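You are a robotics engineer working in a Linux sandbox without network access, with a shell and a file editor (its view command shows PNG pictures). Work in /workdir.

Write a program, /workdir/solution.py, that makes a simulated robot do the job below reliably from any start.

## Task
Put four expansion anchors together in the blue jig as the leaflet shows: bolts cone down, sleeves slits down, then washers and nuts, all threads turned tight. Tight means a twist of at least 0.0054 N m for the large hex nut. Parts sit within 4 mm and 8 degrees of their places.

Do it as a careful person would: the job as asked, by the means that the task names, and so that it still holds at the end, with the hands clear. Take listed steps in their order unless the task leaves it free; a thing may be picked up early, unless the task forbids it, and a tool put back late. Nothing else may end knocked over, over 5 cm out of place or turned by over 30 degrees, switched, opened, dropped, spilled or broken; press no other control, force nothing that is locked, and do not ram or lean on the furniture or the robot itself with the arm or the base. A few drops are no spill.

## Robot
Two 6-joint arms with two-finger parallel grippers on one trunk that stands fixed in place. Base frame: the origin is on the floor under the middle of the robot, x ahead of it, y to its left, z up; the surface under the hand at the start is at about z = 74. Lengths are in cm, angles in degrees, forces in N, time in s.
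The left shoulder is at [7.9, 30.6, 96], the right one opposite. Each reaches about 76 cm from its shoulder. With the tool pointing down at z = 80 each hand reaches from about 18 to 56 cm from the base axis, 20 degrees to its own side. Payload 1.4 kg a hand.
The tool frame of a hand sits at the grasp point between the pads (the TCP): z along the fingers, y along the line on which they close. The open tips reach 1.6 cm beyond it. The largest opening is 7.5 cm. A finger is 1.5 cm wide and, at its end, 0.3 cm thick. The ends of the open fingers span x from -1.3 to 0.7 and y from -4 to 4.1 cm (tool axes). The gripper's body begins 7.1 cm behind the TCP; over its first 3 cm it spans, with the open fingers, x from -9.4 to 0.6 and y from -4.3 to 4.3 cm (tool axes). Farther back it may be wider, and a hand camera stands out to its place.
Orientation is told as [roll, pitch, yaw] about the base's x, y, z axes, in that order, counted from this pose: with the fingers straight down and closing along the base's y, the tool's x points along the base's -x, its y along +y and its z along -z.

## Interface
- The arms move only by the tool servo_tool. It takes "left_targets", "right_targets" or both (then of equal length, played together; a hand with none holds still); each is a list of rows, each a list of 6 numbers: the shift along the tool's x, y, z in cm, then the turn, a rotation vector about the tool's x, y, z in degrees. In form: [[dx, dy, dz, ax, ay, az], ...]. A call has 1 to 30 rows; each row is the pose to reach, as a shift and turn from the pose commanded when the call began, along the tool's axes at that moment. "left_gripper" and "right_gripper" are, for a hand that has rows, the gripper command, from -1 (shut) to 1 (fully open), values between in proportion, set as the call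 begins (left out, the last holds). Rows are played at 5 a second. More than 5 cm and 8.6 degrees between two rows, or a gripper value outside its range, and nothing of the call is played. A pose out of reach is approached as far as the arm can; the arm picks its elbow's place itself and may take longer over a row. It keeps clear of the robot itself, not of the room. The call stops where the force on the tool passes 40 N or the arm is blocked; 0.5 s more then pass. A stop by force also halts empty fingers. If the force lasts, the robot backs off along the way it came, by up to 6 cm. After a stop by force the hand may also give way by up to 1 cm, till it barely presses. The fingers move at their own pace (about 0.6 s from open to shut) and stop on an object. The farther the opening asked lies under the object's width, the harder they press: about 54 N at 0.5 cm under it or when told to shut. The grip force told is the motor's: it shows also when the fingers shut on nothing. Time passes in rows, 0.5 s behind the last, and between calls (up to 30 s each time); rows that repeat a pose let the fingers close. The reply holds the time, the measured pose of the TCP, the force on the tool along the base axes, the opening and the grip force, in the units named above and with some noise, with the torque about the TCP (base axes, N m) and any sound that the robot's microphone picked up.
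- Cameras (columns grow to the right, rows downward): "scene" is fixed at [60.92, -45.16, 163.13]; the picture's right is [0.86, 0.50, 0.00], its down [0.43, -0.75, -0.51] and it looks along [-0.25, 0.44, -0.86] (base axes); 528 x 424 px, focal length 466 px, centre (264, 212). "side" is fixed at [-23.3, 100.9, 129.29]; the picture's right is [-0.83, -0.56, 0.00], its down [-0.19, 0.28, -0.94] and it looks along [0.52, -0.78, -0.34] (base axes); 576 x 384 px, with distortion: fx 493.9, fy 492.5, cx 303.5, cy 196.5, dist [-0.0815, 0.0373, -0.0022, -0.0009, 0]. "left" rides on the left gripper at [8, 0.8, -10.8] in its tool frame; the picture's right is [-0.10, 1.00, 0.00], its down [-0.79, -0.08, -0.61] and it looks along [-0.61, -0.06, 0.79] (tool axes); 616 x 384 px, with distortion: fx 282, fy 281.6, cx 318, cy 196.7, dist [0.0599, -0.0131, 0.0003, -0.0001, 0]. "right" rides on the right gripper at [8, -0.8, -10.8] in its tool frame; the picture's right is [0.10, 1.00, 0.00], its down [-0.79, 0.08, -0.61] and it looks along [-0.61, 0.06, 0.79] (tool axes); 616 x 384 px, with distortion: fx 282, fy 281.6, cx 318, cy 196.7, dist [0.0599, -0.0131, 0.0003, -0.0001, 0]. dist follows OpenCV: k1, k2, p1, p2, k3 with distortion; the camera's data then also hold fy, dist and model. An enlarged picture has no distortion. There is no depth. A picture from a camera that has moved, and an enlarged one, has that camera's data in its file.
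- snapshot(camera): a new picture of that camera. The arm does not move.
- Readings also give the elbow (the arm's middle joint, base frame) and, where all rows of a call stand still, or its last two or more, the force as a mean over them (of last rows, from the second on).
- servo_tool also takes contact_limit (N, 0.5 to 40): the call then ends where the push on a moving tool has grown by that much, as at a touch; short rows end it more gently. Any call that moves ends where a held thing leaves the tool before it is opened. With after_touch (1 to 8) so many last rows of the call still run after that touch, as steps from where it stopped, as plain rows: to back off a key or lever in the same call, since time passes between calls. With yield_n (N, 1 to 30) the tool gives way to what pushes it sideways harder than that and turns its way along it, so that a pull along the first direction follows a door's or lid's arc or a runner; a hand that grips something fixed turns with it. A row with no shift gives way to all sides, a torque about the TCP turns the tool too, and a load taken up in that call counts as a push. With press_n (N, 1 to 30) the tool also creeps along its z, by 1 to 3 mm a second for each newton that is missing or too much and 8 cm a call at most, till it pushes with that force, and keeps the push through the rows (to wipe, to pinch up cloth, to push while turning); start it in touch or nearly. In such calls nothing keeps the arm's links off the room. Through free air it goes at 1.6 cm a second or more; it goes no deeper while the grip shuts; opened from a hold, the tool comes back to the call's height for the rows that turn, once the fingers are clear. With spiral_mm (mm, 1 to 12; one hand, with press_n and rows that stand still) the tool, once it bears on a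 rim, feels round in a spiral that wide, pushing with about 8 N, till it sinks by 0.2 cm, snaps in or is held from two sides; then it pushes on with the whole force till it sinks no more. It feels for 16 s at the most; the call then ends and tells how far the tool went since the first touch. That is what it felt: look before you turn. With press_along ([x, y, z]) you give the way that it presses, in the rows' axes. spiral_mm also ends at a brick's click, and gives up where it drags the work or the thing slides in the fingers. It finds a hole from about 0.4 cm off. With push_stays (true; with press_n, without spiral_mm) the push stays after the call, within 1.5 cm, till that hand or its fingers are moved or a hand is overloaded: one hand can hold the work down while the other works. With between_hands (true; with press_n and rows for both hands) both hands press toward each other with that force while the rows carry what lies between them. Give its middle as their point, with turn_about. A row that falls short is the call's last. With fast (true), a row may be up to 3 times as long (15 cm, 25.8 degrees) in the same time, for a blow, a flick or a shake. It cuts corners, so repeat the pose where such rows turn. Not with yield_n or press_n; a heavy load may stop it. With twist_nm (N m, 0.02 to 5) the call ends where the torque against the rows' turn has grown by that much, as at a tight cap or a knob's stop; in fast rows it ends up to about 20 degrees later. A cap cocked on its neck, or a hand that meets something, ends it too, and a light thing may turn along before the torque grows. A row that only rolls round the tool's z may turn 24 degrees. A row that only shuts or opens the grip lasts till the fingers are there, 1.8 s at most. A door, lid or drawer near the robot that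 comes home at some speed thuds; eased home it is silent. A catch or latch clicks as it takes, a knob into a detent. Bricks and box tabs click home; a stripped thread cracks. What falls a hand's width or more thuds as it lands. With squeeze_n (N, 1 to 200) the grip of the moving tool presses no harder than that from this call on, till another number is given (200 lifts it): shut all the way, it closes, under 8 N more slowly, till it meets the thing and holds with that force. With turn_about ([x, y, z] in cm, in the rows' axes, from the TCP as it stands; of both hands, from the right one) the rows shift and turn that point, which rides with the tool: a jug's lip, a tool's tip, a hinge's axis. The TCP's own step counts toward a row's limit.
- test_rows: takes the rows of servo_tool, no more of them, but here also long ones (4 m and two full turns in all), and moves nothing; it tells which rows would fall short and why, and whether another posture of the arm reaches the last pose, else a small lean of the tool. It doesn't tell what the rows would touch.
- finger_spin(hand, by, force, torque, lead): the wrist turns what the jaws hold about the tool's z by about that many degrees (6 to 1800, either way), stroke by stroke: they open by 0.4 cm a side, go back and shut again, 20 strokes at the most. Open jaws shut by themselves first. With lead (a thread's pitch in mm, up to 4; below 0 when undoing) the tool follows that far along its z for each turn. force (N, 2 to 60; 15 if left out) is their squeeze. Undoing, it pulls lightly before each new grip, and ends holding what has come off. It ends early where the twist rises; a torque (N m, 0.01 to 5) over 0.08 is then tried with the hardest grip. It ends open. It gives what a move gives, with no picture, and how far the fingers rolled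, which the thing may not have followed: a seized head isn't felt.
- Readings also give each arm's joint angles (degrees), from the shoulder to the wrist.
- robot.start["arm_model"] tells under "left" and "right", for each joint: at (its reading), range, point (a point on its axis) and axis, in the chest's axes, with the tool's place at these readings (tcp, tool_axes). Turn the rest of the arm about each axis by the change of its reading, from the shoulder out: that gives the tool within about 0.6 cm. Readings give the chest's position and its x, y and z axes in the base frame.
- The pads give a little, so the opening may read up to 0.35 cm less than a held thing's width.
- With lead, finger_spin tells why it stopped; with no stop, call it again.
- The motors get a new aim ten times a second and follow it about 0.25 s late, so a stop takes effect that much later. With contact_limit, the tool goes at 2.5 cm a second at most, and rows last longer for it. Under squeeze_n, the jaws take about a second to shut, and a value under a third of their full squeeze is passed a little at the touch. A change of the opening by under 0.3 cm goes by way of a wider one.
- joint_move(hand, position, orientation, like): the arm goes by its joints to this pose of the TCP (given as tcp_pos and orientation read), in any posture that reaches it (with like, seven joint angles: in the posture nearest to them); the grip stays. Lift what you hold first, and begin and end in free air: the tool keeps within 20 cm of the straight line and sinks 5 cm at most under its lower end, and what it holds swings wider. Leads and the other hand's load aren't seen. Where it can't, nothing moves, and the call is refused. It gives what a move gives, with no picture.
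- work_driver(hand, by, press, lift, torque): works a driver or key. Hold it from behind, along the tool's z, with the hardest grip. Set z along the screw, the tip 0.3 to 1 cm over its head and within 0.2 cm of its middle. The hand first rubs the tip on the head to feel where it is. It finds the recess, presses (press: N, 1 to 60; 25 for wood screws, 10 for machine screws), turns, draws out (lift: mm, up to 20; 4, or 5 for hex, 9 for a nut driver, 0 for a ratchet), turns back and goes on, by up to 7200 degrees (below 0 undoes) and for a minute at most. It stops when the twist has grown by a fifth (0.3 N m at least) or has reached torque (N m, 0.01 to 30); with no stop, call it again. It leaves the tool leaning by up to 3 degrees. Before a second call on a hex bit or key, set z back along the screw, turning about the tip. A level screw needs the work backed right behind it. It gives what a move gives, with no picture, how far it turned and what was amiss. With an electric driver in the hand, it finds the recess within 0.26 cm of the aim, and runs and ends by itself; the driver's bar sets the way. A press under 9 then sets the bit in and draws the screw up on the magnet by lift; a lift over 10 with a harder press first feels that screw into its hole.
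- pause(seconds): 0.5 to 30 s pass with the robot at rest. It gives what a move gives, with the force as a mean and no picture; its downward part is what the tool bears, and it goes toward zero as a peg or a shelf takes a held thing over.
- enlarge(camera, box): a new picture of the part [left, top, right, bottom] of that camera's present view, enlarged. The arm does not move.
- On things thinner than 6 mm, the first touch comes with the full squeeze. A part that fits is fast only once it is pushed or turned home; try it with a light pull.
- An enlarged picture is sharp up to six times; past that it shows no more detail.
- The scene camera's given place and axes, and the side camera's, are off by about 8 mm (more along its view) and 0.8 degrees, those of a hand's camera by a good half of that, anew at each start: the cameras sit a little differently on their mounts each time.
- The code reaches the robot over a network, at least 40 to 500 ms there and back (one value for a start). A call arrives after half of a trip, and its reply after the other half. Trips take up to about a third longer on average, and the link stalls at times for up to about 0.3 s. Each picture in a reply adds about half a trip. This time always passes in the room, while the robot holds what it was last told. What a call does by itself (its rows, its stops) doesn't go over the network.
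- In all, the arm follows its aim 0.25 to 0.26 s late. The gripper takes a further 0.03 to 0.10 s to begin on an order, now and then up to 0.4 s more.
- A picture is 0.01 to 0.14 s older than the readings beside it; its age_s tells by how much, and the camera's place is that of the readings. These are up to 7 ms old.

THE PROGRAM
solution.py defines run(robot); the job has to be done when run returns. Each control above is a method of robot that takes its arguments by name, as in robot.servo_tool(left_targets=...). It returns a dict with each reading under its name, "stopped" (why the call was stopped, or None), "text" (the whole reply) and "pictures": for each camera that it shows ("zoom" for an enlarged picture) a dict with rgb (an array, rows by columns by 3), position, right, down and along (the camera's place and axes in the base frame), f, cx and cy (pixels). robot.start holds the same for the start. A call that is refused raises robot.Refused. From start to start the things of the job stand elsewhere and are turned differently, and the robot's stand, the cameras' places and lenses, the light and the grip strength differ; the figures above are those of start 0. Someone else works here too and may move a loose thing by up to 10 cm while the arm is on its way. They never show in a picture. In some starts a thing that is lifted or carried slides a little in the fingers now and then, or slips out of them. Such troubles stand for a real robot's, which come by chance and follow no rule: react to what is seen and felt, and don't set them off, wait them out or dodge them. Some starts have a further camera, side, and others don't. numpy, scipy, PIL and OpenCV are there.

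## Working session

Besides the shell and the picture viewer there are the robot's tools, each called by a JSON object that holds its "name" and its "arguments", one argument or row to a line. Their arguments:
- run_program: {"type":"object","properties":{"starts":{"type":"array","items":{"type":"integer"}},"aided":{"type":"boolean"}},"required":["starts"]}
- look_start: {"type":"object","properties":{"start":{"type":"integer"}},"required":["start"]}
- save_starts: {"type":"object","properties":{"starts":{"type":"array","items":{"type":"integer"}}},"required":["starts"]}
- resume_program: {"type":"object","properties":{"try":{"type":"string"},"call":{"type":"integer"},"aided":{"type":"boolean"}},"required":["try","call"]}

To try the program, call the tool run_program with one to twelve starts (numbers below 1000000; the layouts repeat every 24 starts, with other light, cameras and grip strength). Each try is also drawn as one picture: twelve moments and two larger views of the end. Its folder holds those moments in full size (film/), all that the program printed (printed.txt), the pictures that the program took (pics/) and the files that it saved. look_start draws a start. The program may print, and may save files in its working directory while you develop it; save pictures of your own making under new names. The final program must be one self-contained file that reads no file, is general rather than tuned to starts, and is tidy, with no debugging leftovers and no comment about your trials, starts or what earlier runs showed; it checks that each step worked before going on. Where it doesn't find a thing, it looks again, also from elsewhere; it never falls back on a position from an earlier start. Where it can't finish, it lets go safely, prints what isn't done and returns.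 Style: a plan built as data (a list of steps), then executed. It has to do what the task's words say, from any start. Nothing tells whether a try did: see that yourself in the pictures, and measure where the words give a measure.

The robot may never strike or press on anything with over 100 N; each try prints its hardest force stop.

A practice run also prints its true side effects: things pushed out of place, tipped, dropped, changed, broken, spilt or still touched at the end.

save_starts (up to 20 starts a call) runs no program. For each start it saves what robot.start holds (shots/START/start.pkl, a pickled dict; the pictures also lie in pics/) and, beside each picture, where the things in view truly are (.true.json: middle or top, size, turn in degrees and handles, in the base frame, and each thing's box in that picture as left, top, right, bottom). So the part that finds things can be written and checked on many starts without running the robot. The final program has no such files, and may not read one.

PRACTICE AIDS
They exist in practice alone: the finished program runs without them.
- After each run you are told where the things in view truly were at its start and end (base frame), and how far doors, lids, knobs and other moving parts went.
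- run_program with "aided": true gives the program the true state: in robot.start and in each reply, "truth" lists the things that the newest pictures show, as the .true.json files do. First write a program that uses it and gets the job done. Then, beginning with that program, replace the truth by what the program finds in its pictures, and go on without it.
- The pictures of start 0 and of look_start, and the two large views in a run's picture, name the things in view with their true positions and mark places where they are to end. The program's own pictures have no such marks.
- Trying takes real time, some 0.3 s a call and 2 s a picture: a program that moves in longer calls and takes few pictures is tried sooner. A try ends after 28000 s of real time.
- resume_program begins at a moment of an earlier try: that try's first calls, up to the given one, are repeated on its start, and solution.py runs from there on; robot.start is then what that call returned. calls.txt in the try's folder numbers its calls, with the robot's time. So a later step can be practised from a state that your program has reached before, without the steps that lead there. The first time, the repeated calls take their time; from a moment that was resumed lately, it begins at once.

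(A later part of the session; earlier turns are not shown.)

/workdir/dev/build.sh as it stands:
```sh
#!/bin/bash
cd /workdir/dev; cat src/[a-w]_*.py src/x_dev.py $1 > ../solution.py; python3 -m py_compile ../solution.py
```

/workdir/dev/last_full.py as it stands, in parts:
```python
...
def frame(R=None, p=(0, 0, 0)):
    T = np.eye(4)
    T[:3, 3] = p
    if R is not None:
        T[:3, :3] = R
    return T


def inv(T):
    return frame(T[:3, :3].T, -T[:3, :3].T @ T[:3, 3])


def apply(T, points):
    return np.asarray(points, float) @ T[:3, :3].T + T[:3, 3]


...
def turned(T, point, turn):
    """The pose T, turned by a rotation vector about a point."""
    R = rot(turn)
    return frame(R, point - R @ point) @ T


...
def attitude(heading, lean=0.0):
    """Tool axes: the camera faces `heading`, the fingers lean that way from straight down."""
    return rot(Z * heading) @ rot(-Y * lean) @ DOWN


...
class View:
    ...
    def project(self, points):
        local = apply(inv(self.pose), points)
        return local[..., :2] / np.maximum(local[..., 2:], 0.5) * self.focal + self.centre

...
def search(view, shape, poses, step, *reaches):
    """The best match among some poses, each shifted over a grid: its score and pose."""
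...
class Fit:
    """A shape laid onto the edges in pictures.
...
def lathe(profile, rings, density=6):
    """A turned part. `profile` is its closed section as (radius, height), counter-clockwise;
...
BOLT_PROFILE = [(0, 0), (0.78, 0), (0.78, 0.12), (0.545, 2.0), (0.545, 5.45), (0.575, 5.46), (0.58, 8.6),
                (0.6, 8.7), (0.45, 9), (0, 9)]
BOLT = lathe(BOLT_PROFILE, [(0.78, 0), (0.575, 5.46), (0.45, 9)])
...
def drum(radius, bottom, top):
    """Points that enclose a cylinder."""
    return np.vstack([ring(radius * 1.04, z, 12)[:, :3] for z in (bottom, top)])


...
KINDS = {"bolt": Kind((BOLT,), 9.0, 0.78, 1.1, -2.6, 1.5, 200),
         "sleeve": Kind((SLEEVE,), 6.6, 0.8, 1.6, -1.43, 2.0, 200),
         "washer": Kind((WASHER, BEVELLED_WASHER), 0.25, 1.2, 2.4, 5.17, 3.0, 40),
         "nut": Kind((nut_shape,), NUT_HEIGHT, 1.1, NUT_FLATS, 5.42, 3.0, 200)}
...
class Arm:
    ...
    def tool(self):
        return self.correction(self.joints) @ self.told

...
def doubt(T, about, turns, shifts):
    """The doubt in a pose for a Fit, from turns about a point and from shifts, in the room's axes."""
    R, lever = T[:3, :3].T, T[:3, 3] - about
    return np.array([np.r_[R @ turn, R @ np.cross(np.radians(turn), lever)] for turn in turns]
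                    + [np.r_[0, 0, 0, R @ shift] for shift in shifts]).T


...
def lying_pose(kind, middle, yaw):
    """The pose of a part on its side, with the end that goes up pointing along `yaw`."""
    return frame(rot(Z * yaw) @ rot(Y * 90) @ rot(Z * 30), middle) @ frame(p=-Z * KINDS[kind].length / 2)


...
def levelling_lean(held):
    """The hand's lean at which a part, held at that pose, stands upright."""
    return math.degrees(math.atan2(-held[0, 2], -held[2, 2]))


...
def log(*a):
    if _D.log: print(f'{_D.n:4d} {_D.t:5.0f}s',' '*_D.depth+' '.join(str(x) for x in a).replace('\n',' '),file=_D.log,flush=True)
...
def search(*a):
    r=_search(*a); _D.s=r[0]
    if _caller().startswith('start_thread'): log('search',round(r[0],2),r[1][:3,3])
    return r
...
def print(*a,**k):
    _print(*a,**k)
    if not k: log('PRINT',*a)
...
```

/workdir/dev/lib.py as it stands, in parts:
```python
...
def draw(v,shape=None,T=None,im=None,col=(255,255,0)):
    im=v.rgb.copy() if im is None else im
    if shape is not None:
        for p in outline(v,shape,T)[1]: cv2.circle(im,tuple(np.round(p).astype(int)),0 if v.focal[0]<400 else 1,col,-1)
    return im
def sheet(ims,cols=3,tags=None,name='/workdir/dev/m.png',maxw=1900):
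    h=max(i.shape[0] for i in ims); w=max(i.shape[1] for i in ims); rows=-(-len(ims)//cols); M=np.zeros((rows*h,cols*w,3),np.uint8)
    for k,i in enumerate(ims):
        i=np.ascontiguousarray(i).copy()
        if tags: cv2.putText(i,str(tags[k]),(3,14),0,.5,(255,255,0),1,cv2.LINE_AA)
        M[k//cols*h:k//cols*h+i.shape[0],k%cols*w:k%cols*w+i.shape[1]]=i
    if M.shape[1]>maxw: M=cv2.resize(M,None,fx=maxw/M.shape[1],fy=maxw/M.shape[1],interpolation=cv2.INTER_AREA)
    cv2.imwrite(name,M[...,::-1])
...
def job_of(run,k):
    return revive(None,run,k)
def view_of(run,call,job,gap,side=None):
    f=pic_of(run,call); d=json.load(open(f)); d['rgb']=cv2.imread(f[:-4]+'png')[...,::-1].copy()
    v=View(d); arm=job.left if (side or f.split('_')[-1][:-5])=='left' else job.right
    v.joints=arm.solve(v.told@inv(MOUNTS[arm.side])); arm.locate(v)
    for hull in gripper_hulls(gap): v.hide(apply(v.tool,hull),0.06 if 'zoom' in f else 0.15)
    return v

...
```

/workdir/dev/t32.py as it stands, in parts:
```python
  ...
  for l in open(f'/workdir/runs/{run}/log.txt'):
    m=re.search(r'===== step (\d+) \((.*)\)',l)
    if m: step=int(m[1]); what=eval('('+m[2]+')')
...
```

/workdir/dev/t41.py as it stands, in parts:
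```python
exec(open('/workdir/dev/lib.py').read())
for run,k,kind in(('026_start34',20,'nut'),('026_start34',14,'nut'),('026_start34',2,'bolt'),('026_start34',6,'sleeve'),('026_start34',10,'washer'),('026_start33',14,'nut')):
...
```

View /workdir/dev/m.png

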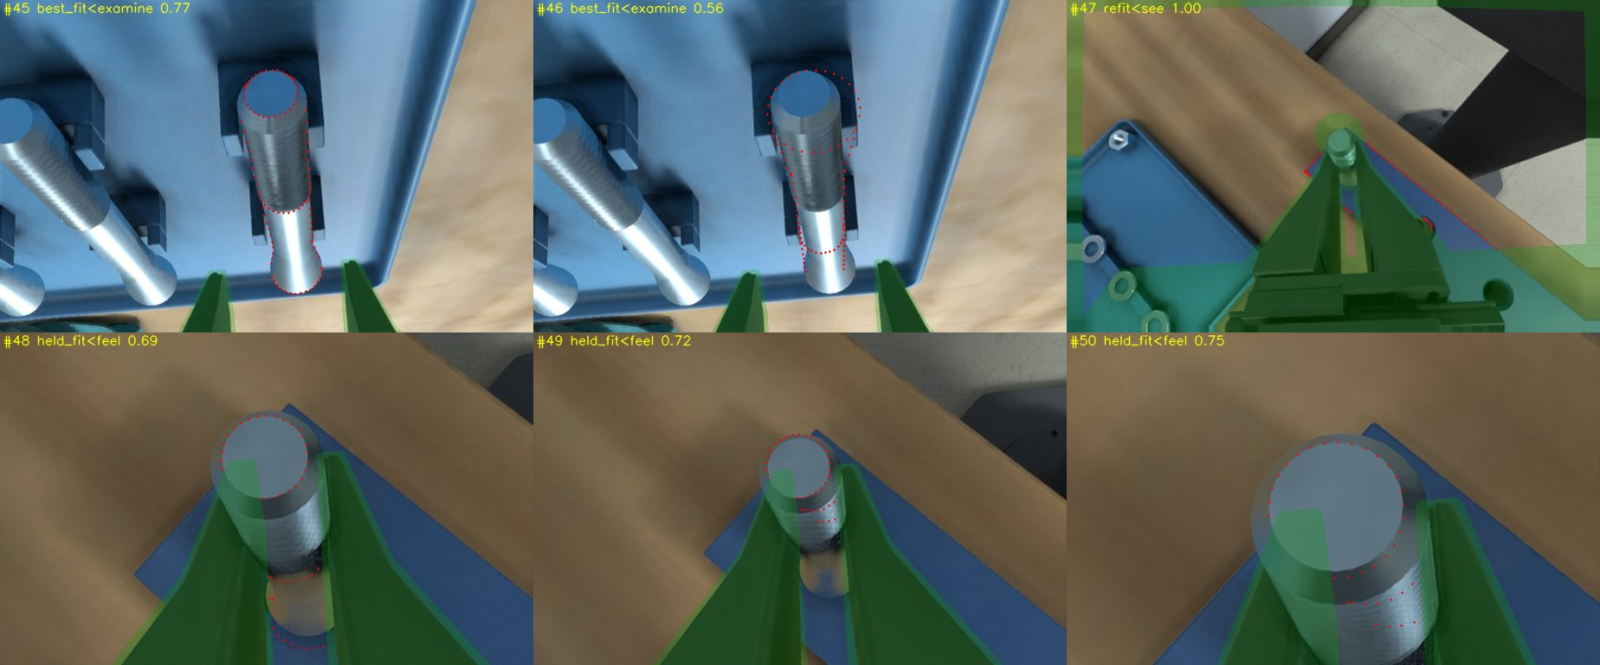

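```bash
cd /workdir; cat dev/lg.sh dev/fits.py dev/ed.py dev/chk.py dev/res.sh; for r in runs/02[2-9]*; do echo $r; awk '/===== step 2 /,/===== step 6 /' $r/log.txt | grep -E "held_fit|felt" | cut -c1-130 | head -12; done
```

```text
#!/bin/bash
# lg.sh RUN from-call to-call [width]
awk -v a=$2 -v b=$3 '$1>=a && $1<=b' /workdir/runs/$1/log.txt | sed -E 's/ +/ /g; s/\[ /[/g; s/ \]/]/g' | cut -c1-${4:-150}
import sys,glob,cv2,numpy as np
d=glob.glob(f'/workdir/runs/{sys.argv[1]}*')[0]; ks=[]
for a in sys.argv[2:]:
    if a[0]=='p': ks+=sorted(glob.glob(f'{d}/pics/{int(a[1:]):03d}_*.png'))
    else: ks+=[f'{d}/fits/{k:04d}.jpg' for k in (range(int(a.split('-')[0]),int(a.split('-')[1])+1) if '-' in a else [int(a)])]
ims=[cv2.resize(cv2.imread(k),(616,384)) for k in ks]; c=min(len(ims),2 if len(ims)==4 else 3 if len(ims)<10 else 4); r=-(-len(ims)//c); M=np.zeros((r*384,c*616,3),np.uint8)
for k,i in enumerate(ims): M[k//c*384:k//c*384+384,k%c*616:k%c*616+616]=i
if M.shape[1]>1600: M=cv2.resize(M,None,fx=1600/M.shape[1],fy=1600/M.shape[1],interpolation=cv2.INTER_AREA)
cv2.imwrite('/workdir/dev/m.png',M)
def sub(f,a,b,n=1):
    import glob
    f=glob.glob(f'/workdir/dev/src/{f}_*.py')[0] if len(f)==1 else f
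    s=open(f).read(); assert s.count(a)==1 or (n==0 and s.count(a)),(f,s.count(a),a); open(f,'w').write(s.replace(a,b))

def cut(f,a,b,new):
    import glob
    p=glob.glob(f'/workdir/dev/src/{f}_*.py')[0]; s=open(p).read(); i=s.index(a); j=s.index(b,i); open(p,'w').write(s[:i]+new+s[j:])
# summary of a run + montage of the last read_nut fits
import sys,re,subprocess
ids=[]
for run in sys.argv[1:]:
    L=open(f'/workdir/runs/{run}/log.txt').read().split('\n')
    print(run,'misses:',[ (l.split()[0],l.split()[2]) for l in L if re.search(r'(slide_on|start_thread|wrench|seated) -> False',l)],'set_down',sum('set_down ' in l and '<' not in l and ' . ' not in l for l in L))
    low=[(re.search(r'fit#\d+ \S+',l).group(0),l.split()[4]) for l in L if re.search(r'fit#\d+ (bolt_end|find_nut)',l) and float(l.split()[4])<.7]
    print(' low',low); print(' tip',[l.split()[-1] for l in L if 'tip_depth' in l])
    print(' felt',[ (l.split()[0],re.search(r'shift.*at',l).group(0)) for l in L if 'felt' in l and max(abs(float(x)) for x in re.findall(r'-?\d+\.\d*',re.search(r'shift.*turn',l).group(0)))>.3])
    k=max(i for i,l in enumerate(L) if "('inspect',)" in l) if any("('inspect',)" in l for l in L) else 0
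    f=[int(re.search(r'fit#(\d+)',l).group(1)) for l in L[k:] if 'find_nut<read_nut' in l][::3][-4:]
    ids+=[f'/workdir/runs/{run}/fits/{i:04d}.jpg' for i in f]
import cv2,numpy as np
ims=[cv2.resize(cv2.imread(p),(370,230),interpolation=cv2.INTER_AREA) for p in ids]
while len(ims)%4: ims.append(ims[0]*0)
cv2.imwrite('/workdir/dev/m.png',np.vstack([np.hstack(ims[i:i+4]) for i in range(0,len(ims),4)]))
#!/bin/bash
# res.sh RUN K B : resume from checkpoint K of RUN to step B
cd /workdir/dev; echo "def run(robot): steps(revive(robot,'$1',$2),$2,$3)" > part.py; bash build.sh part.py
python3 -c "
import pickle;print('call',pickle.load(open('/workdir/runs/$1/ck%02d.pkl'%$2,'rb'))[0])" 2>/dev/null || python3 - <<P
import pickletools
for op,a,p in pickletools.genops(open('/workdir/runs/$1/ck%02d.pkl'%$2,'rb').read()):
    if op.name.startswith('BININT'): print('call',a); break
P
runs/022_start27
 105   268s  fit#50 held_fit<feel 0.96 n53 at [ 30.78 -11.94  78.17] yaw -150 tilt 1.6 s0.31
 105   268s  felt True shift [-0.21 -0.04  0.31] turn [ 0.2  -0.53  0.23] at [-4.03 -0.04  4.26]
 126   309s  fit#57 held_fit<feel 0.94 n47 at [30.8  -5.14 78.69] yaw -135 tilt 1.4 s0.35
 126   309s  felt True shift [-0.12 -0.03  0.15] turn [ 0.06 -0.19  0.11] at [-4.18 -0.03  3.89]
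 147   350s  fit#64 held_fit<feel 0.98 n52 at [30.65  1.32 78.52] yaw -120 tilt 1.8 s0.33
 147   350s  felt True shift [-0.16 -0.03  0.22] turn [ 0.11 -0.71  0.13] at [-4.02 -0.03  4.07]
 168   389s  fit#71 held_fit<feel 0.85 n54 at [30.87  8.09 78.52] yaw -120 tilt 1.4 s0.29
 168   389s  felt True shift [-0.07 -0.03  0.17] turn [ 0.19 -0.46  0.22] at [-3.92 -0.03  4.05]
runs/022_start28
 138   286s  fit#63 held_fit<feel 0.96 n46 at [ 26.37 -11.68  78.31] yaw -135 tilt 1.3 s0.32
 138   286s  felt True shift [-0.25 -0.01  0.13] turn [-0.06 -0.08 -0.05] at [-4.16 -0.01  3.98]
 159   322s  fit#70 held_fit<feel 0.96 n45 at [26.31 -5.15 78.5 ] yaw -135 tilt 0.9 s0.35
 159   322s  felt True shift [-0.14 -0.02 -0.03] turn [0.03 0.13 0.06] at [-3.98 -0.02  3.8 ]
 180   356s  fit#77 held_fit<feel 1.00 n44 at [26.04  1.35 78.68] yaw -135 tilt 0.8 s0.34
 180   356s  felt True shift [-0.05 -0.01  0.  ] turn [-0.05  0.31 -0.02] at [-4.11 -0.01  3.8 ]
 201   390s  fit#84 held_fit<feel 0.91 n44 at [25.87  7.91 78.52] yaw -120 tilt 0.8 s0.34
 201   390s  felt True shift [-0.07 -0.02  0.13] turn [0.   0.29 0.03] at [-4.11 -0.02  3.81]
runs/023_start5
 136   330s  fit#57 held_fit<feel 0.89 n61 at [27.3  -5.77 78.45] yaw 106 tilt 1.3 s0.47
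 136   330s  felt True shift [-0.12  0.01  0.07] turn [-0.06 -0.33 -0.09] at [-3.47 -0.01  4.45]
 193   426s  fit#77 held_fit<feel 0.94 n86 at [26.98 -5.63 85.77] yaw 30 tilt 0.9 s0.49
 193   426s  felt True shift [-0.11 -0.01 -0.07] turn [ 0.04  0.42 -0.01] at [ 1.53 -0.01  5.98]
 208   451s  fit#80 held_fit<feel 0.92 n88 at [27.18 -5.62 85.87] yaw 30 tilt 0.5 s0.50
 208   451s  felt True shift [ 0.01 -0.01  0.  ] turn [ 0.09  0.12 -0.03] at [ 1.54 -0.02  5.99]
 253   528s  fit#94 held_fit<feel 0.56 n59 at [27.59 -5.86 86.5 ] yaw -60 tilt 0.5 s0.45
 253   528s  fit#95 held_fit<feel 0.85 n124 at [27.55 -5.82 86.61] yaw -60 tilt 0.4 s0.50
 253   528s  felt True shift [-0.01 -0.01  0.02] turn [ 0.11 -0.15 -0.  ] at [-0.23 -0.01  1.66]
 295   619s  fit#107 held_fit<feel 0.92 n106 at [26.92 -5.6  86.82] yaw -111 tilt 0.0 s0.39
 295   619s  felt True shift [ 0.03 -0.02 -0.08] turn [ 0.05  0.04 -9.59] at [ 0.03 -0.02  1.68]
runs/023_start6
 135   294s  fit#57 held_fit<feel 0.88 n57 at [30.67 -5.3  78.66] yaw 121 tilt 0.9 s0.33
 135   294s  felt True shift [-0.1   0.01  0.01] turn [0.11 0.04 0.25] at [-3.7   0.01  4.32]
 236   437s  fit#103 held_fit<feel 0.98 n89 at [30.12 -5.09 85.7 ] yaw 15 tilt 1.7 s0.43
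 236   437s  felt True shift [-0.02 -0.03 -0.06] turn [ 0.37  1.04 -0.14] at [ 1.6  -0.03  6.11]
 251   459s  fit#106 held_fit<feel 0.98 n90 at [30.37 -5.12 85.84] yaw 15 tilt 0.2 s0.48
 251   459s  felt True shift [-0.    0.02  0.01] turn [-0.13  0.09  0.05] at [ 1.6  -0.01  6.12]
 300   532s  fit#122 held_fit<feel 0.72 n58 at [30.13 -4.85 87.26] yaw 45 tilt 0.2 s0.43
 300   532s  fit#123 held_fit<feel 0.84 n124 at [30.12 -4.83 87.26] yaw 45 tilt 0.8 s0.47
 300   532s  felt True shift [-0.07  0.02 -0.32] turn [-0.42 -0.64 -0.01] at [-0.4   0.02  1.02]
 338   590s  fit#133 held_fit<feel 0.95 n100 at [30.45 -4.75 86.98] yaw 104 tilt 0.1 s0.38
 338   590s  felt True shift [-0.09  0.01 -0.08] turn [0.05 0.18 0.52] at [-0.4   0.01  1.76]
runs/024_start7
 132   309s fit#59 held_fit<feel 0.93 n44 at [25.37 -5.26 78.64] yaw -105 tilt 0.9 s0.36
 132   309s felt True shift [-0.19 -0.03  0.01] turn [0.04 0.07 0.1 ] at [-4.22 -0.03  3.81]
 188   444s  fit#69 held_fit<feel 0.89 n45 at [25.47 -5.22 78.48] yaw -105 tilt 0.7 s0.34
 188   444s  felt True shift [-0.23 -0.02  0.06] turn [0.02 0.08 0.06] at [-4.15 -0.02  3.86]
 231   521s fit#79 held_fit<feel 0.94 n90 at [25.25 -5.92 85.76] yaw 120 tilt 0.7 s0.50
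 231   521s felt True shift [ 0.05  0.   -0.02] turn [-0.07  0.35  0.03] at [1.59 0.   6.02]
runs/024_start8
 156   386s fit#73 held_fit<feel 0.96 n49 at [30.55 -5.26 78.28] yaw -105 tilt 1.9 s0.22
 156   386s felt True shift [-0.27  0.05 -0.04] turn [-0.49 -0.59 -0.66] at [-4.54 -0.06  3.29]
 212   528s  fit#83 held_fit<feel 0.98 n41 at [30.75 -5.56 78.27] yaw -105 tilt 1.1 s0.31
 212   528s  felt True shift [-0.27 -0.02  0.09] turn [ 0.01 -0.21  0.04] at [-4.2  -0.02  3.86]
 299   717s fit#100 held_fit<feel 0.98 n89 at [30.48 -6.01 85.72] yaw 45 tilt 1.2 s0.46
 299   717s felt True shift [ 0.02  0.02 -0.04] turn [-0.2   0.64  0.12] at [2.41 0.02 5.6 ]
 342   792s fit#121 held_fit<feel 0.75 n61 at [31.52 -6.15 86.75] yaw -60 tilt 0.3 s0.44
 342   792s fit#122 held_fit<feel 0.81 n129 at [31.47 -6.14 86.91] yaw -60 tilt 0.8 s0.49
 342   792s felt True shift [-0.06 -0.01 -0.19] turn [-0.23 -0.65 -0.06] at [-0.48 -0.02  1.54]
 371   850s  fit#135 held_fit<feel 0.78 n59 at [30.79 -6.03 86.88] yaw 30 tilt 0.9 s0.43
 371   850s  fit#136 held_fit<feel 0.88 n126 at [30.76 -6.   86.96] yaw 30 tilt 1.0 s0.46
 371   850s  felt True shift [-0.06 -0.   -0.23] turn [ 0.3   0.58 -0.  ] at [-0.37 -0.    1.01]
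runs/025_start7
runs/026_start33
 113   324s  fit#47 held_fit<feel 1.00 n43 at [ 26.12 -11.53  78.61] yaw -105 tilt 0.8 s0.34
 113   324s  felt True shift [-0.24 -0.    0.04] turn [-0.03  0.05 -0.03] at [-4.18 -0.    3.85]
 134   370s  fit#54 held_fit<feel 0.95 n41 at [25.48 -5.37 78.45] yaw -105 tilt 0.9 s0.37
 134   370s  felt True shift [-0.19 -0.01 -0.05] turn [-0.    0.12  0.01] at [-4.22 -0.01  3.74]
 155   416s  fit#61 held_fit<feel 1.00 n42 at [25.55  1.47 78.37] yaw -105 tilt 0.9 s0.37
 155   416s  felt True shift [-0.14 -0.01 -0.02] turn [0.07 0.04 0.1 ] at [-4.13 -0.01  3.74]
 176   461s  fit#68 held_fit<feel 0.98 n42 at [25.37  7.78 78.65] yaw -105 tilt 1.5 s0.30
 176   461s  felt True shift [-0.21 -0.01  0.06] turn [ 0.02 -0.6   0.03] at [-4.2  -0.01  3.82]
runs/026_start34
 107   244s  fit#48 held_fit<feel 0.90 n41 at [ 25.95 -11.67  78.65] yaw -105 tilt 0.8 s0.27
 107   244s  felt True shift [-0.13 -0.01 -0.13] turn [-0.13  0.25 -0.09] at [-4.17 -0.01  3.67]
 128   281s  fit#55 held_fit<feel 0.91 n44 at [25.61 -5.4  78.69] yaw -105 tilt 0.8 s0.32
 128   281s  felt True shift [-0.16 -0.01 -0.07] turn [-0.04  0.08 -0.  ] at [-4.15 -0.01  3.69]
 149   315s  fit#62 held_fit<feel 0.90 n41 at [25.93  1.32 78.69] yaw -105 tilt 1.1 s0.29
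 149   315s  felt True shift [-0.23 -0.02 -0.17] turn [ 0.04 -0.15  0.1 ] at [-4.18 -0.02  3.67]
 170   350s  fit#69 held_fit<feel 0.93 n42 at [25.52  7.95 78.61] yaw -105 tilt 1.1 s0.28
 170   350s  felt True shift [-0.26 -0.02 -0.13] turn [-0.02 -0.12  0.01] at [-4.18 -0.02  3.78]
runs/027_start35
 143   344s  fit#60 held_fit<feel 0.89 n44 at [ 30.23 -10.51  78.25] yaw -120 tilt 1.4 s0.28
 143   344s  felt True shift [-0.18 -0.02  0.14] turn [ 0.04 -0.53  0.07] at [-4.09 -0.02  3.91]
 168   392s  fit#67 held_fit<feel 0.91 n45 at [30.08 -3.93 78.57] yaw -105 tilt 1.2 s0.31
 168   392s  felt True shift [-0.02 -0.02 -0.06] turn [-0.08 -0.39 -0.05] at [-4.02 -0.02  3.65]
 189   431s  fit#74 held_fit<feel 0.91 n45 at [29.91  2.44 78.49] yaw -90 tilt 1.6 s0.33
 189   431s  felt True shift [-0.02 -0.02  0.01] turn [-0.04 -0.57 -0.03] at [-4.02 -0.02  3.83]
 210   469s  fit#81 held_fit<feel 0.76 n45 at [29.88  9.37 78.66] yaw -90 tilt 1.3 s0.30
 210   469s  felt True shift [ 0.07 -0.   -0.02] turn [-0.04 -0.23 -0.05] at [-3.82 -0.    3.79]
runs/027_start36
  87   243s  fit#45 held_fit<feel 0.97 n40 at [ 30.52 -14.56  78.46] yaw -105 tilt 1.0 s0.27
  87   243s  felt True shift [-0.17  0.   -0.04] turn [-0.14  0.28 -0.14] at [-4.16  0.    3.71]
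 109   289s  fit#52 held_fit<feel 1.00 n40 at [30.1  -7.97 78.41] yaw -105 tilt 0.6 s0.30
 109   289s  felt True shift [-0.31 -0.    0.09] turn [-0.06  0.26 -0.05] at [-4.3  -0.    3.83]
 130   332s  fit#59 held_fit<feel 0.97 n40 at [29.94 -1.44 78.57] yaw -105 tilt 0.9 s0.33
 130   332s  felt True shift [-0.17 -0.   -0.01] turn [-0.05  0.05 -0.04] at [-4.14 -0.    3.8 ]
 151   375s  fit#66 held_fit<feel 1.00 n41 at [29.66  5.08 78.58] yaw -90 tilt 1.1 s0.34
 151   375s  felt True shift [-0.05  0.   -0.03] turn [-0.1 -0.  -0.1] at [-4.11  0.    3.7 ]
runs/028_start0
runs/029_start40
 107   257s  fit#48 held_fit<feel 0.69 n42 at [ 30.1  -11.72  78.34] yaw -105 tilt 1.0 s0.19
 108   257s  fit#49 held_fit<feel 0.72 n36 at [ 28.46 -13.37  78.61] yaw -104 tilt 14.0 s0.30
 109   257s  fit#50 held_fit<feel 0.75 n36 at [ 28.49 -13.35  78.54] yaw -104 tilt 14.0 s0.26
 109   257s  felt True shift [ 1.38 -0.    1.59] turn [-0.13 14.69 -0.23] at [-2.6  -0.    5.41]
 112   262s  fit#52 held_fit<feel 0.66 n32 at [ 29.55 -11.97  78.82] yaw -105 tilt 0.6 s0.25
 113   262s  fit#53 held_fit<feel 0.70 n30 at [ 29.37 -12.15  78.57] yaw -105 tilt 1.9 s0.32
 114   262s  fit#54 held_fit<feel 0.75 n32 at [ 29.43 -12.09  78.46] yaw -105 tilt 1.3 s0.29
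 114   262s  felt True shift [-0.03  0.01  0.48] turn [-0.07  1.7  -0.06] at [-2.62  0.01  5.9 ]
 128   286s  fit#56 held_fit<feel 0.87 n31 at [ 29.41 -12.01  78.68] yaw -105 tilt 0.3 s0.31
 128   286s  felt True shift [-0.07  0.    0.11] turn [-0.02 -0.12 -0.03] at [-2.7   0.01  6.  ]
 143   313s  fit#58 held_fit<feel 0.84 n31 at [ 29.75 -11.82  78.7 ] yaw -105 tilt 0.6 s0.31
 143   313s  felt True shift [-0.06  0.    0.1 ] turn [-0.03 -0.02 -0.03] at [-2.76  0.01  6.1 ]
runs/029_start45
 117   305s  fit#49 held_fit<feel 0.95 n41 at [ 28.81 -11.76  78.54] yaw -105 tilt 0.7 s0.32
 117   305s  felt True shift [-0.09 -0.   -0.07] turn [-0.09  0.24 -0.07] at [-4.06 -0.    3.68]
 138   346s  fit#56 held_fit<feel 1.00 n42 at [28.62 -4.88 78.55] yaw -105 tilt 0.6 s0.32
 138   346s  felt True shift [-0.11 -0.01 -0.04] turn [-0.06  0.28 -0.03] at [-4.15 -0.01  3.71]
 159   386s  fit#63 held_fit<feel 0.95 n44 at [28.07  1.58 78.67] yaw -90 tilt 0.7 s0.32
 159   386s  felt True shift [-0.04 -0.   -0.06] turn [-0.09  0.25 -0.09] at [-3.93 -0.    3.82]
 180   425s  fit#70 held_fit<feel 0.90 n40 at [28.48  8.17 78.74] yaw -90 tilt 0.5 s0.32
 180   425s  felt True shift [-0.03 -0.02 -0.13] turn [0.   0.36 0.04] at [-3.97 -0.02  3.67]awk: fatal: cannot open file `runs/028_start0/log.txt' for reading: No such file or directory
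```

```bash
cd /workdir; cat > dev/hb.py <<'E'
exec(open('/workdir/dev/lib.py').read())
import re
def heldset(runs,kind='bolt',a=2,b=6):
    out=[]
    for run in runs:
        L=open(f'/workdir/runs/{run}/log.txt').read().split('\n'); step=-1; first=None; job=None
        for l in L:
            m=re.search(r'===== step (\d+)',l)
            if m: step=int(m.group(1))
            if not a<=step<b: continue
            if 'held_fit' in l and first is None: first=int(l.split()[0]); sc=float(l.split()[4])
            if ' felt ' in l:
                n=[float(x) for x in re.findall(r'-?\d+\.\d*',l[l.index('shift'):])]
                if job is None: job=job_of(run,a)
                out.append((run,first,job,np.array(n),sc)); first=None
    return out
RUNS=['022_start27','022_start28','026_start33','026_start34','027_start35','027_start36','029_start45']
def canon(origin,lean=40):
    R=attitude(0,lean).T@lying_pose('bolt',(0,0,0),180)[:3,:3]
    return frame(R,origin)
E
cat > dev/t50.py <<'E'
exec(open('/workdir/dev/hb.py').read())
S=heldset(RUNS); S40=heldset(['029_start40'])
ims=[];tags=[]
for run,c,job,n,sc in S[::4]+[S[19]]+S40[:1]:
    v=view_of(run,c,job,1.02,'left'); ims.append(v.rgb[:,130:490]); tags.append(f'{run[-2:]} {c} {sc}')
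sheet(ims,5,tags)
print(len(S),len(S40))
E
python3 dev/t50.py
```

```text
28 43
```

View /workdir/dev/m.png

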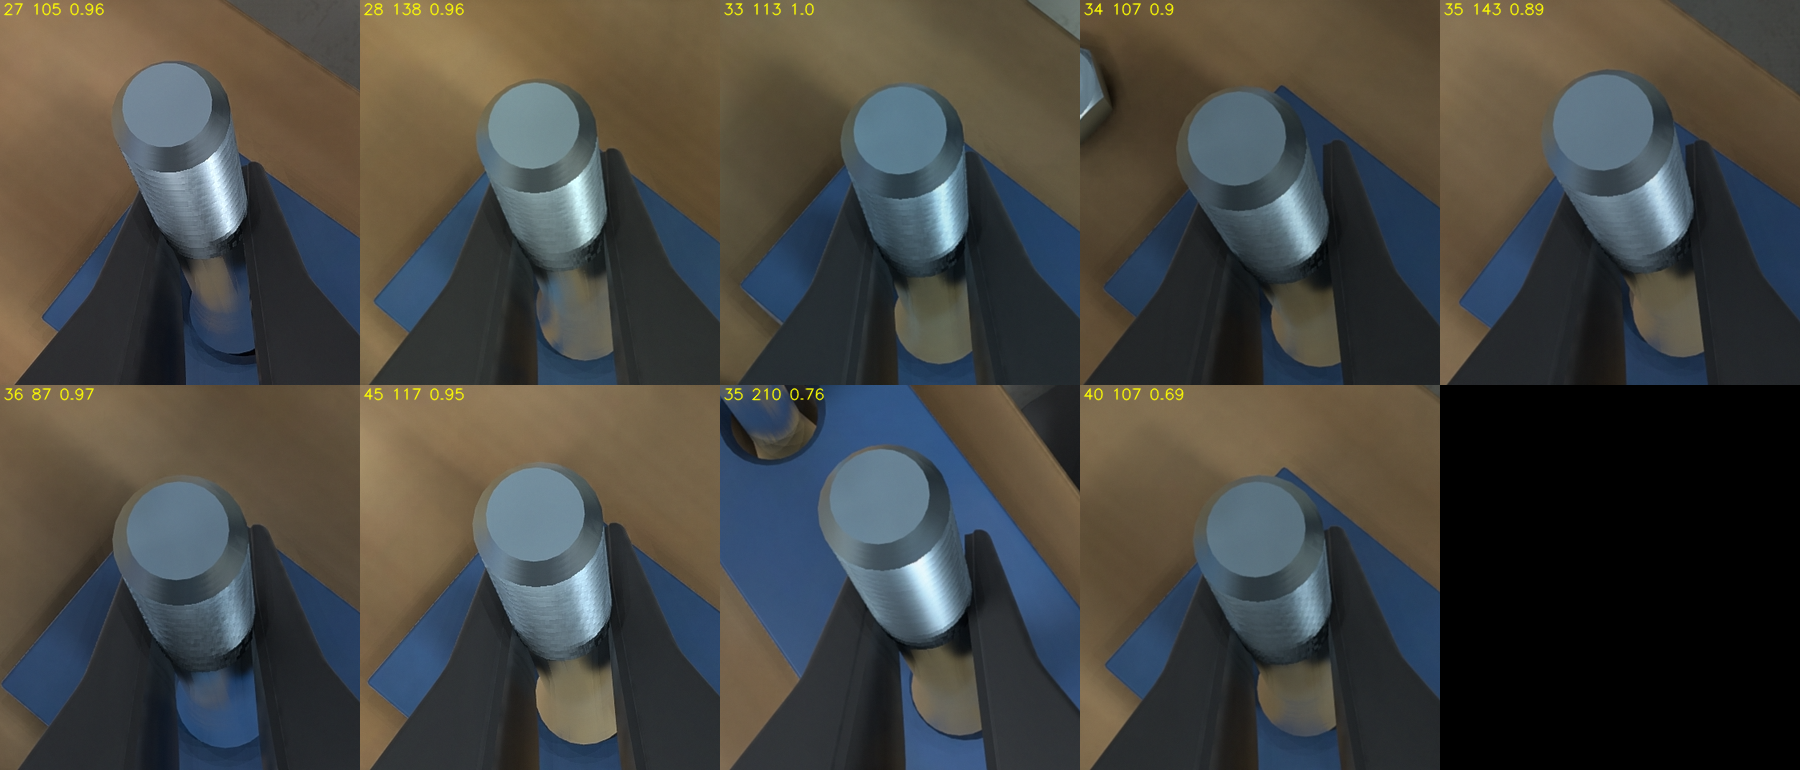

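```bash
cd /workdir; cat > dev/t51.py <<'E'
exec(open('/workdir/dev/hb.py').read())
S=heldset(RUNS); S40=heldset(['029_start40'])
B2=lathe(BOLT_PROFILE, [(0.78, 0), (0.575, 5.46), (0.6,8.7),(0.45, 9)])
def reveal(view,held,kind):
    k=KINDS[kind]
    pts=apply(held,np.vstack([drum(k.width/2*1.1,z,z) for z in np.linspace(0,k.length,19)]))
    pts=pts[pts[:,0]>0.5]
    if len(pts)>3: cv2.fillConvexPoly(view.hidden,cv2.convexHull(view.project(apply(view.tool,pts)).astype(np.int32)),0)
def hf(view,shape,held,reach,tips):
    x,y,z=view.tool[:3,:3].T
    T,pads=view.tool@held,apply(view.tool,(-0.3,0,1.0))
    poses=[turned(T,pads,y*tip) for tip in tips]
    s,start=search(view,shape,poses,max(0.04,reach/15),reach*x,reach*z)
    root=doubt(start,pads,(2.5*y,0.7*x,0.7*z),(0.2*x,0.2*z,0.04*y))
    f=Fit(view,shape,start,root); return s,f,inv(view.tool)@f.pose
ims=[];tags=[]
for run,c,job,n,sc in S+S40[:1]:
    v=view_of(run,c,job,1.02,'left'); held=canon(n[6:9]-n[:3]); out=f'{run[-2:]} {c} {sc} {n[6:9]}'
    for sh,rev,tips,reach in ((BOLT,0,(0,),.25),(B2,1,(0,),.25),(B2,1,(-3,-1.5,0,1.5,3),.25),(B2,1,range(-36,37,3),1.2)):
        if rev: reveal(v,held,'bolt')
        s,f,h=hf(v,sh,held,reach,tips); out+=f' | {s:.2f} {f.score:.2f} n{f.count} {h[[0,2],3]} {levelling_lean(h):.1f}'
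        if len(tips)==5: ims.append(draw(v,sh,f.pose,col=(255,0,0))[:,130:490]); tags.append(f'{run[-2:]} {c} {f.score:.2f}')
    print(out)
sheet(ims[:28:4]+ims[19:20]+ims[-1:],5,tags[:28:4]+tags[19:20]+tags[-1:])
E
python3 dev/t51.py
```

```text
27 105 0.96 [-4.03 -0.04  4.26] | 0.30 0.96 n54 [-4.05  4.28] -50.7 | 0.36 0.88 n92 [-4.05  4.27] -50.7 | 0.36 0.86 n93 [-4.05  4.28] -50.7 | 0.38 0.86 n93 [-4.07  4.3 ] -50.8
27 126 0.94 [-4.18 -0.03  3.89] | 0.30 0.94 n48 [-4.18  3.89] -50.7 | 0.42 0.86 n92 [-4.18  3.89] -50.8 | 0.42 0.85 n92 [-4.17  3.88] -50.8 | 0.41 0.86 n92 [-4.18  3.88] -50.8
27 147 0.98 [-4.02 -0.03  4.07] | 0.32 0.96 n53 [-4.03  4.09] -51.0 | 0.41 0.92 n92 [-4.03  4.08] -51.0 | 0.42 0.92 n92 [-4.05  4.11] -51.0 | 0.41 0.93 n92 [-4.04  4.09] -51.0
27 168 0.85 [-3.92 -0.03  4.05] | 0.30 0.87 n53 [-3.9   4.02] -50.5 | 0.36 0.89 n93 [-3.93  4.05] -50.6 | 0.36 0.90 n91 [-3.94  4.07] -50.7 | 0.39 0.88 n93 [-3.95  4.09] -50.7
28 138 0.96 [-4.16 -0.01  3.98] | 0.34 0.96 n45 [-4.18  4.  ] -50.5 | 0.41 0.90 n86 [-4.09  3.9 ] -50.4 | 0.41 0.90 n86 [-4.09  3.9 ] -50.4 | 0.38 0.90 n86 [-4.09  3.9 ] -50.4
28 159 0.96 [-3.98 -0.02  3.8 ] | 0.35 0.96 n45 [-3.96  3.78] -50.6 | 0.44 0.87 n86 [-3.95  3.77] -50.5 | 0.44 0.87 n86 [-3.95  3.77] -50.5 | 0.43 0.88 n86 [-3.95  3.77] -50.5
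28 180 1.0 [-4.11 -0.01  3.8 ] | 0.34 0.98 n43 [-4.08  3.77] -50.5 | 0.44 0.87 n87 [-4.08  3.77] -50.6 | 0.44 0.87 n87 [-4.08  3.77] -50.6 | 0.42 0.86 n87 [-4.02  3.7 ] -50.5
28 201 0.91 [-4.11 -0.02  3.81] | 0.33 0.98 n44 [-4.07  3.77] -50.6 | 0.44 0.89 n89 [-4.06  3.75] -50.6 | 0.44 0.89 n89 [-4.06  3.75] -50.6 | 0.42 0.89 n89 [-4.06  3.75] -50.6
33 113 1.0 [-4.18 -0.    3.85] | 0.31 1.00 n42 [-4.16  3.82] -50.8 | 0.38 0.86 n86 [-4.14  3.8 ] -50.7 | 0.38 0.86 n86 [-4.14  3.8 ] -50.7 | 0.38 0.78 n86 [-3.85  4.25] -47.5
33 134 0.95 [-4.22 -0.01  3.74] | 0.32 0.98 n41 [-4.21  3.73] -50.8 | 0.42 0.85 n85 [-4.17  3.68] -50.7 | 0.44 0.71 n87 [-3.95  3.98] -48.4 | 0.42 0.70 n87 [-3.95  3.98] -48.4
33 155 1.0 [-4.13 -0.01  3.74] | 0.30 1.00 n43 [-4.14  3.75] -50.9 | 0.40 0.83 n86 [-4.13  3.74] -50.9 | 0.42 0.71 n89 [-3.88  3.98] -48.6 | 0.41 0.73 n89 [-3.84  3.98] -48.4
33 176 0.98 [-4.2  -0.01  3.82] | 0.29 0.98 n42 [-4.2   3.82] -50.7 | 0.38 0.81 n86 [-4.25  3.88] -50.8 | 0.40 0.83 n86 [-4.25  3.88] -50.8 | 0.43 0.79 n91 [-3.88  4.41] -46.8
34 107 0.9 [-4.17 -0.01  3.67] | 0.26 0.95 n41 [-4.15  3.65] -50.8 | 0.32 0.87 n83 [-4.06  3.56] -50.8 | 0.34 0.85 n86 [-3.82  4.05] -47.6 | 0.35 0.83 n87 [-3.8   4.03] -47.5
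34 128 0.91 [-4.15 -0.01  3.69] | 0.29 0.88 n43 [-4.13  3.68] -51.0 | 0.40 0.92 n85 [-4.02  3.57] -50.8 | 0.41 0.92 n87 [-3.8   4.07] -47.7 | 0.39 0.90 n88 [-3.78  4.04] -47.7
34 149 0.9 [-4.18 -0.02  3.67] | 0.27 0.88 n42 [-4.16  3.66] -51.0 | 0.36 0.88 n78 [-4.15  3.65] -51.0 | 0.40 0.93 n83 [-3.81  4.05] -47.6 | 0.37 0.93 n83 [-3.81  4.06] -47.6
34 170 0.93 [-4.18 -0.02  3.78] | 0.27 0.98 n42 [-4.15  3.77] -50.8 | 0.34 0.96 n79 [-4.06  3.67] -50.7 | 0.37 0.90 n81 [-3.82  4.17] -47.4 | 0.35 0.90 n81 [-3.8   4.16] -47.4
35 143 0.89 [-4.09 -0.02  3.91] | 0.27 0.89 n44 [-4.09  3.9 ] -50.6 | 0.35 0.84 n89 [-4.14  3.95] -50.9 | 0.35 0.84 n90 [-4.16  3.97] -50.9 | 0.37 0.85 n91 [-3.87  4.49] -47.3
35 168 0.91 [-4.02 -0.02  3.65] | 0.26 0.91 n45 [-4.01  3.64] -51.1 | 0.37 0.89 n90 [-3.93  3.57] -50.9 | 0.39 0.89 n90 [-3.91  3.54] -50.9 | 0.39 0.84 n90 [-3.9   3.53] -50.9
35 189 0.91 [-4.02 -0.02  3.83] | 0.29 0.91 n45 [-4.01  3.83] -51.0 | 0.41 0.91 n91 [-3.91  3.73] -50.8 | 0.42 0.92 n91 [-3.9   3.72] -50.8 | 0.41 0.91 n91 [-3.91  3.73] -50.8
35 210 0.76 [-3.82 -0.    3.79] | 0.29 0.74 n46 [-3.82  3.8 ] -50.5 | 0.41 0.88 n94 [-3.91  3.89] -50.7 | 0.41 0.88 n94 [-3.91  3.89] -50.7 | 0.40 0.88 n94 [-3.91  3.89] -50.7
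36 87 0.97 [-4.16  0.    3.71] | 0.29 1.00 n40 [-4.1   3.65] -50.5 | 0.35 0.93 n84 [-4.01  3.56] -50.4 | 0.35 0.93 n84 [-4.01  3.56] -50.4 | 0.36 0.94 n82 [-3.99  3.54] -50.4
36 109 1.0 [-4.3  -0.    3.83] | 0.31 0.85 n40 [-3.98  3.49] -50.3 | 0.42 0.94 n84 [-4.2   3.72] -50.6 | 0.43 0.85 n87 [-3.94  4.2 ] -47.3 | 0.42 0.86 n87 [-3.92  4.22] -47.2
36 130 0.97 [-4.14 -0.    3.8 ] | 0.30 0.98 n41 [-4.13  3.79] -50.7 | 0.39 0.94 n85 [-4.03  3.68] -50.6 | 0.39 0.74 n86 [-3.9   3.97] -48.8 | 0.39 0.94 n84 [-4.01  3.66] -50.6
36 151 1.0 [-4.11  0.    3.7 ] | 0.33 1.00 n41 [-4.07  3.67] -50.6 | 0.42 1.00 n87 [-3.96  3.56] -50.4 | 0.42 1.00 n87 [-3.96  3.56] -50.4 | 0.42 1.00 n87 [-3.96  3.55] -50.4
45 117 0.95 [-4.06 -0.    3.68] | 0.34 0.95 n40 [-4.05  3.67] -50.3 | 0.40 0.79 n84 [-4.03  3.65] -50.2 | 0.40 0.79 n84 [-4.03  3.65] -50.2 | 0.38 0.91 n82 [-3.95  3.56] -50.1
45 138 1.0 [-4.15 -0.01  3.71] | 0.34 1.00 n42 [-4.13  3.69] -50.3 | 0.42 0.96 n83 [-4.01  3.56] -50.1 | 0.42 0.96 n83 [-4.01  3.56] -50.1 | 0.39 0.95 n83 [-3.99  3.54] -50.1
45 159 0.95 [-3.93 -0.    3.82] | 0.33 0.95 n44 [-3.88  3.77] -50.4 | 0.42 0.95 n88 [-3.76  3.64] -50.2 | 0.42 0.95 n88 [-3.76  3.64] -50.2 | 0.43 0.95 n88 [-3.77  3.64] -50.2
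45 180 0.9 [-3.97 -0.02  3.67] | 0.31 0.93 n41 [-3.94  3.63] -50.4 | 0.40 0.93 n83 [-3.82  3.5 ] -50.2 | 0.40 0.93 n83 [-3.82  3.5 ] -50.2 | 0.40 0.94 n84 [-3.83  3.51] -50.2
40 107 0.69 [-2.6  -0.    5.41] | 0.20 0.95 n41 [-4.09  4.01] -48.7 | 0.26 0.94 n80 [-4.02  3.93] -48.7 | 0.33 0.95 n81 [-4.02  3.94] -48.7 | 0.31 0.95 n80 [-4.03  3.95] -48.7
```

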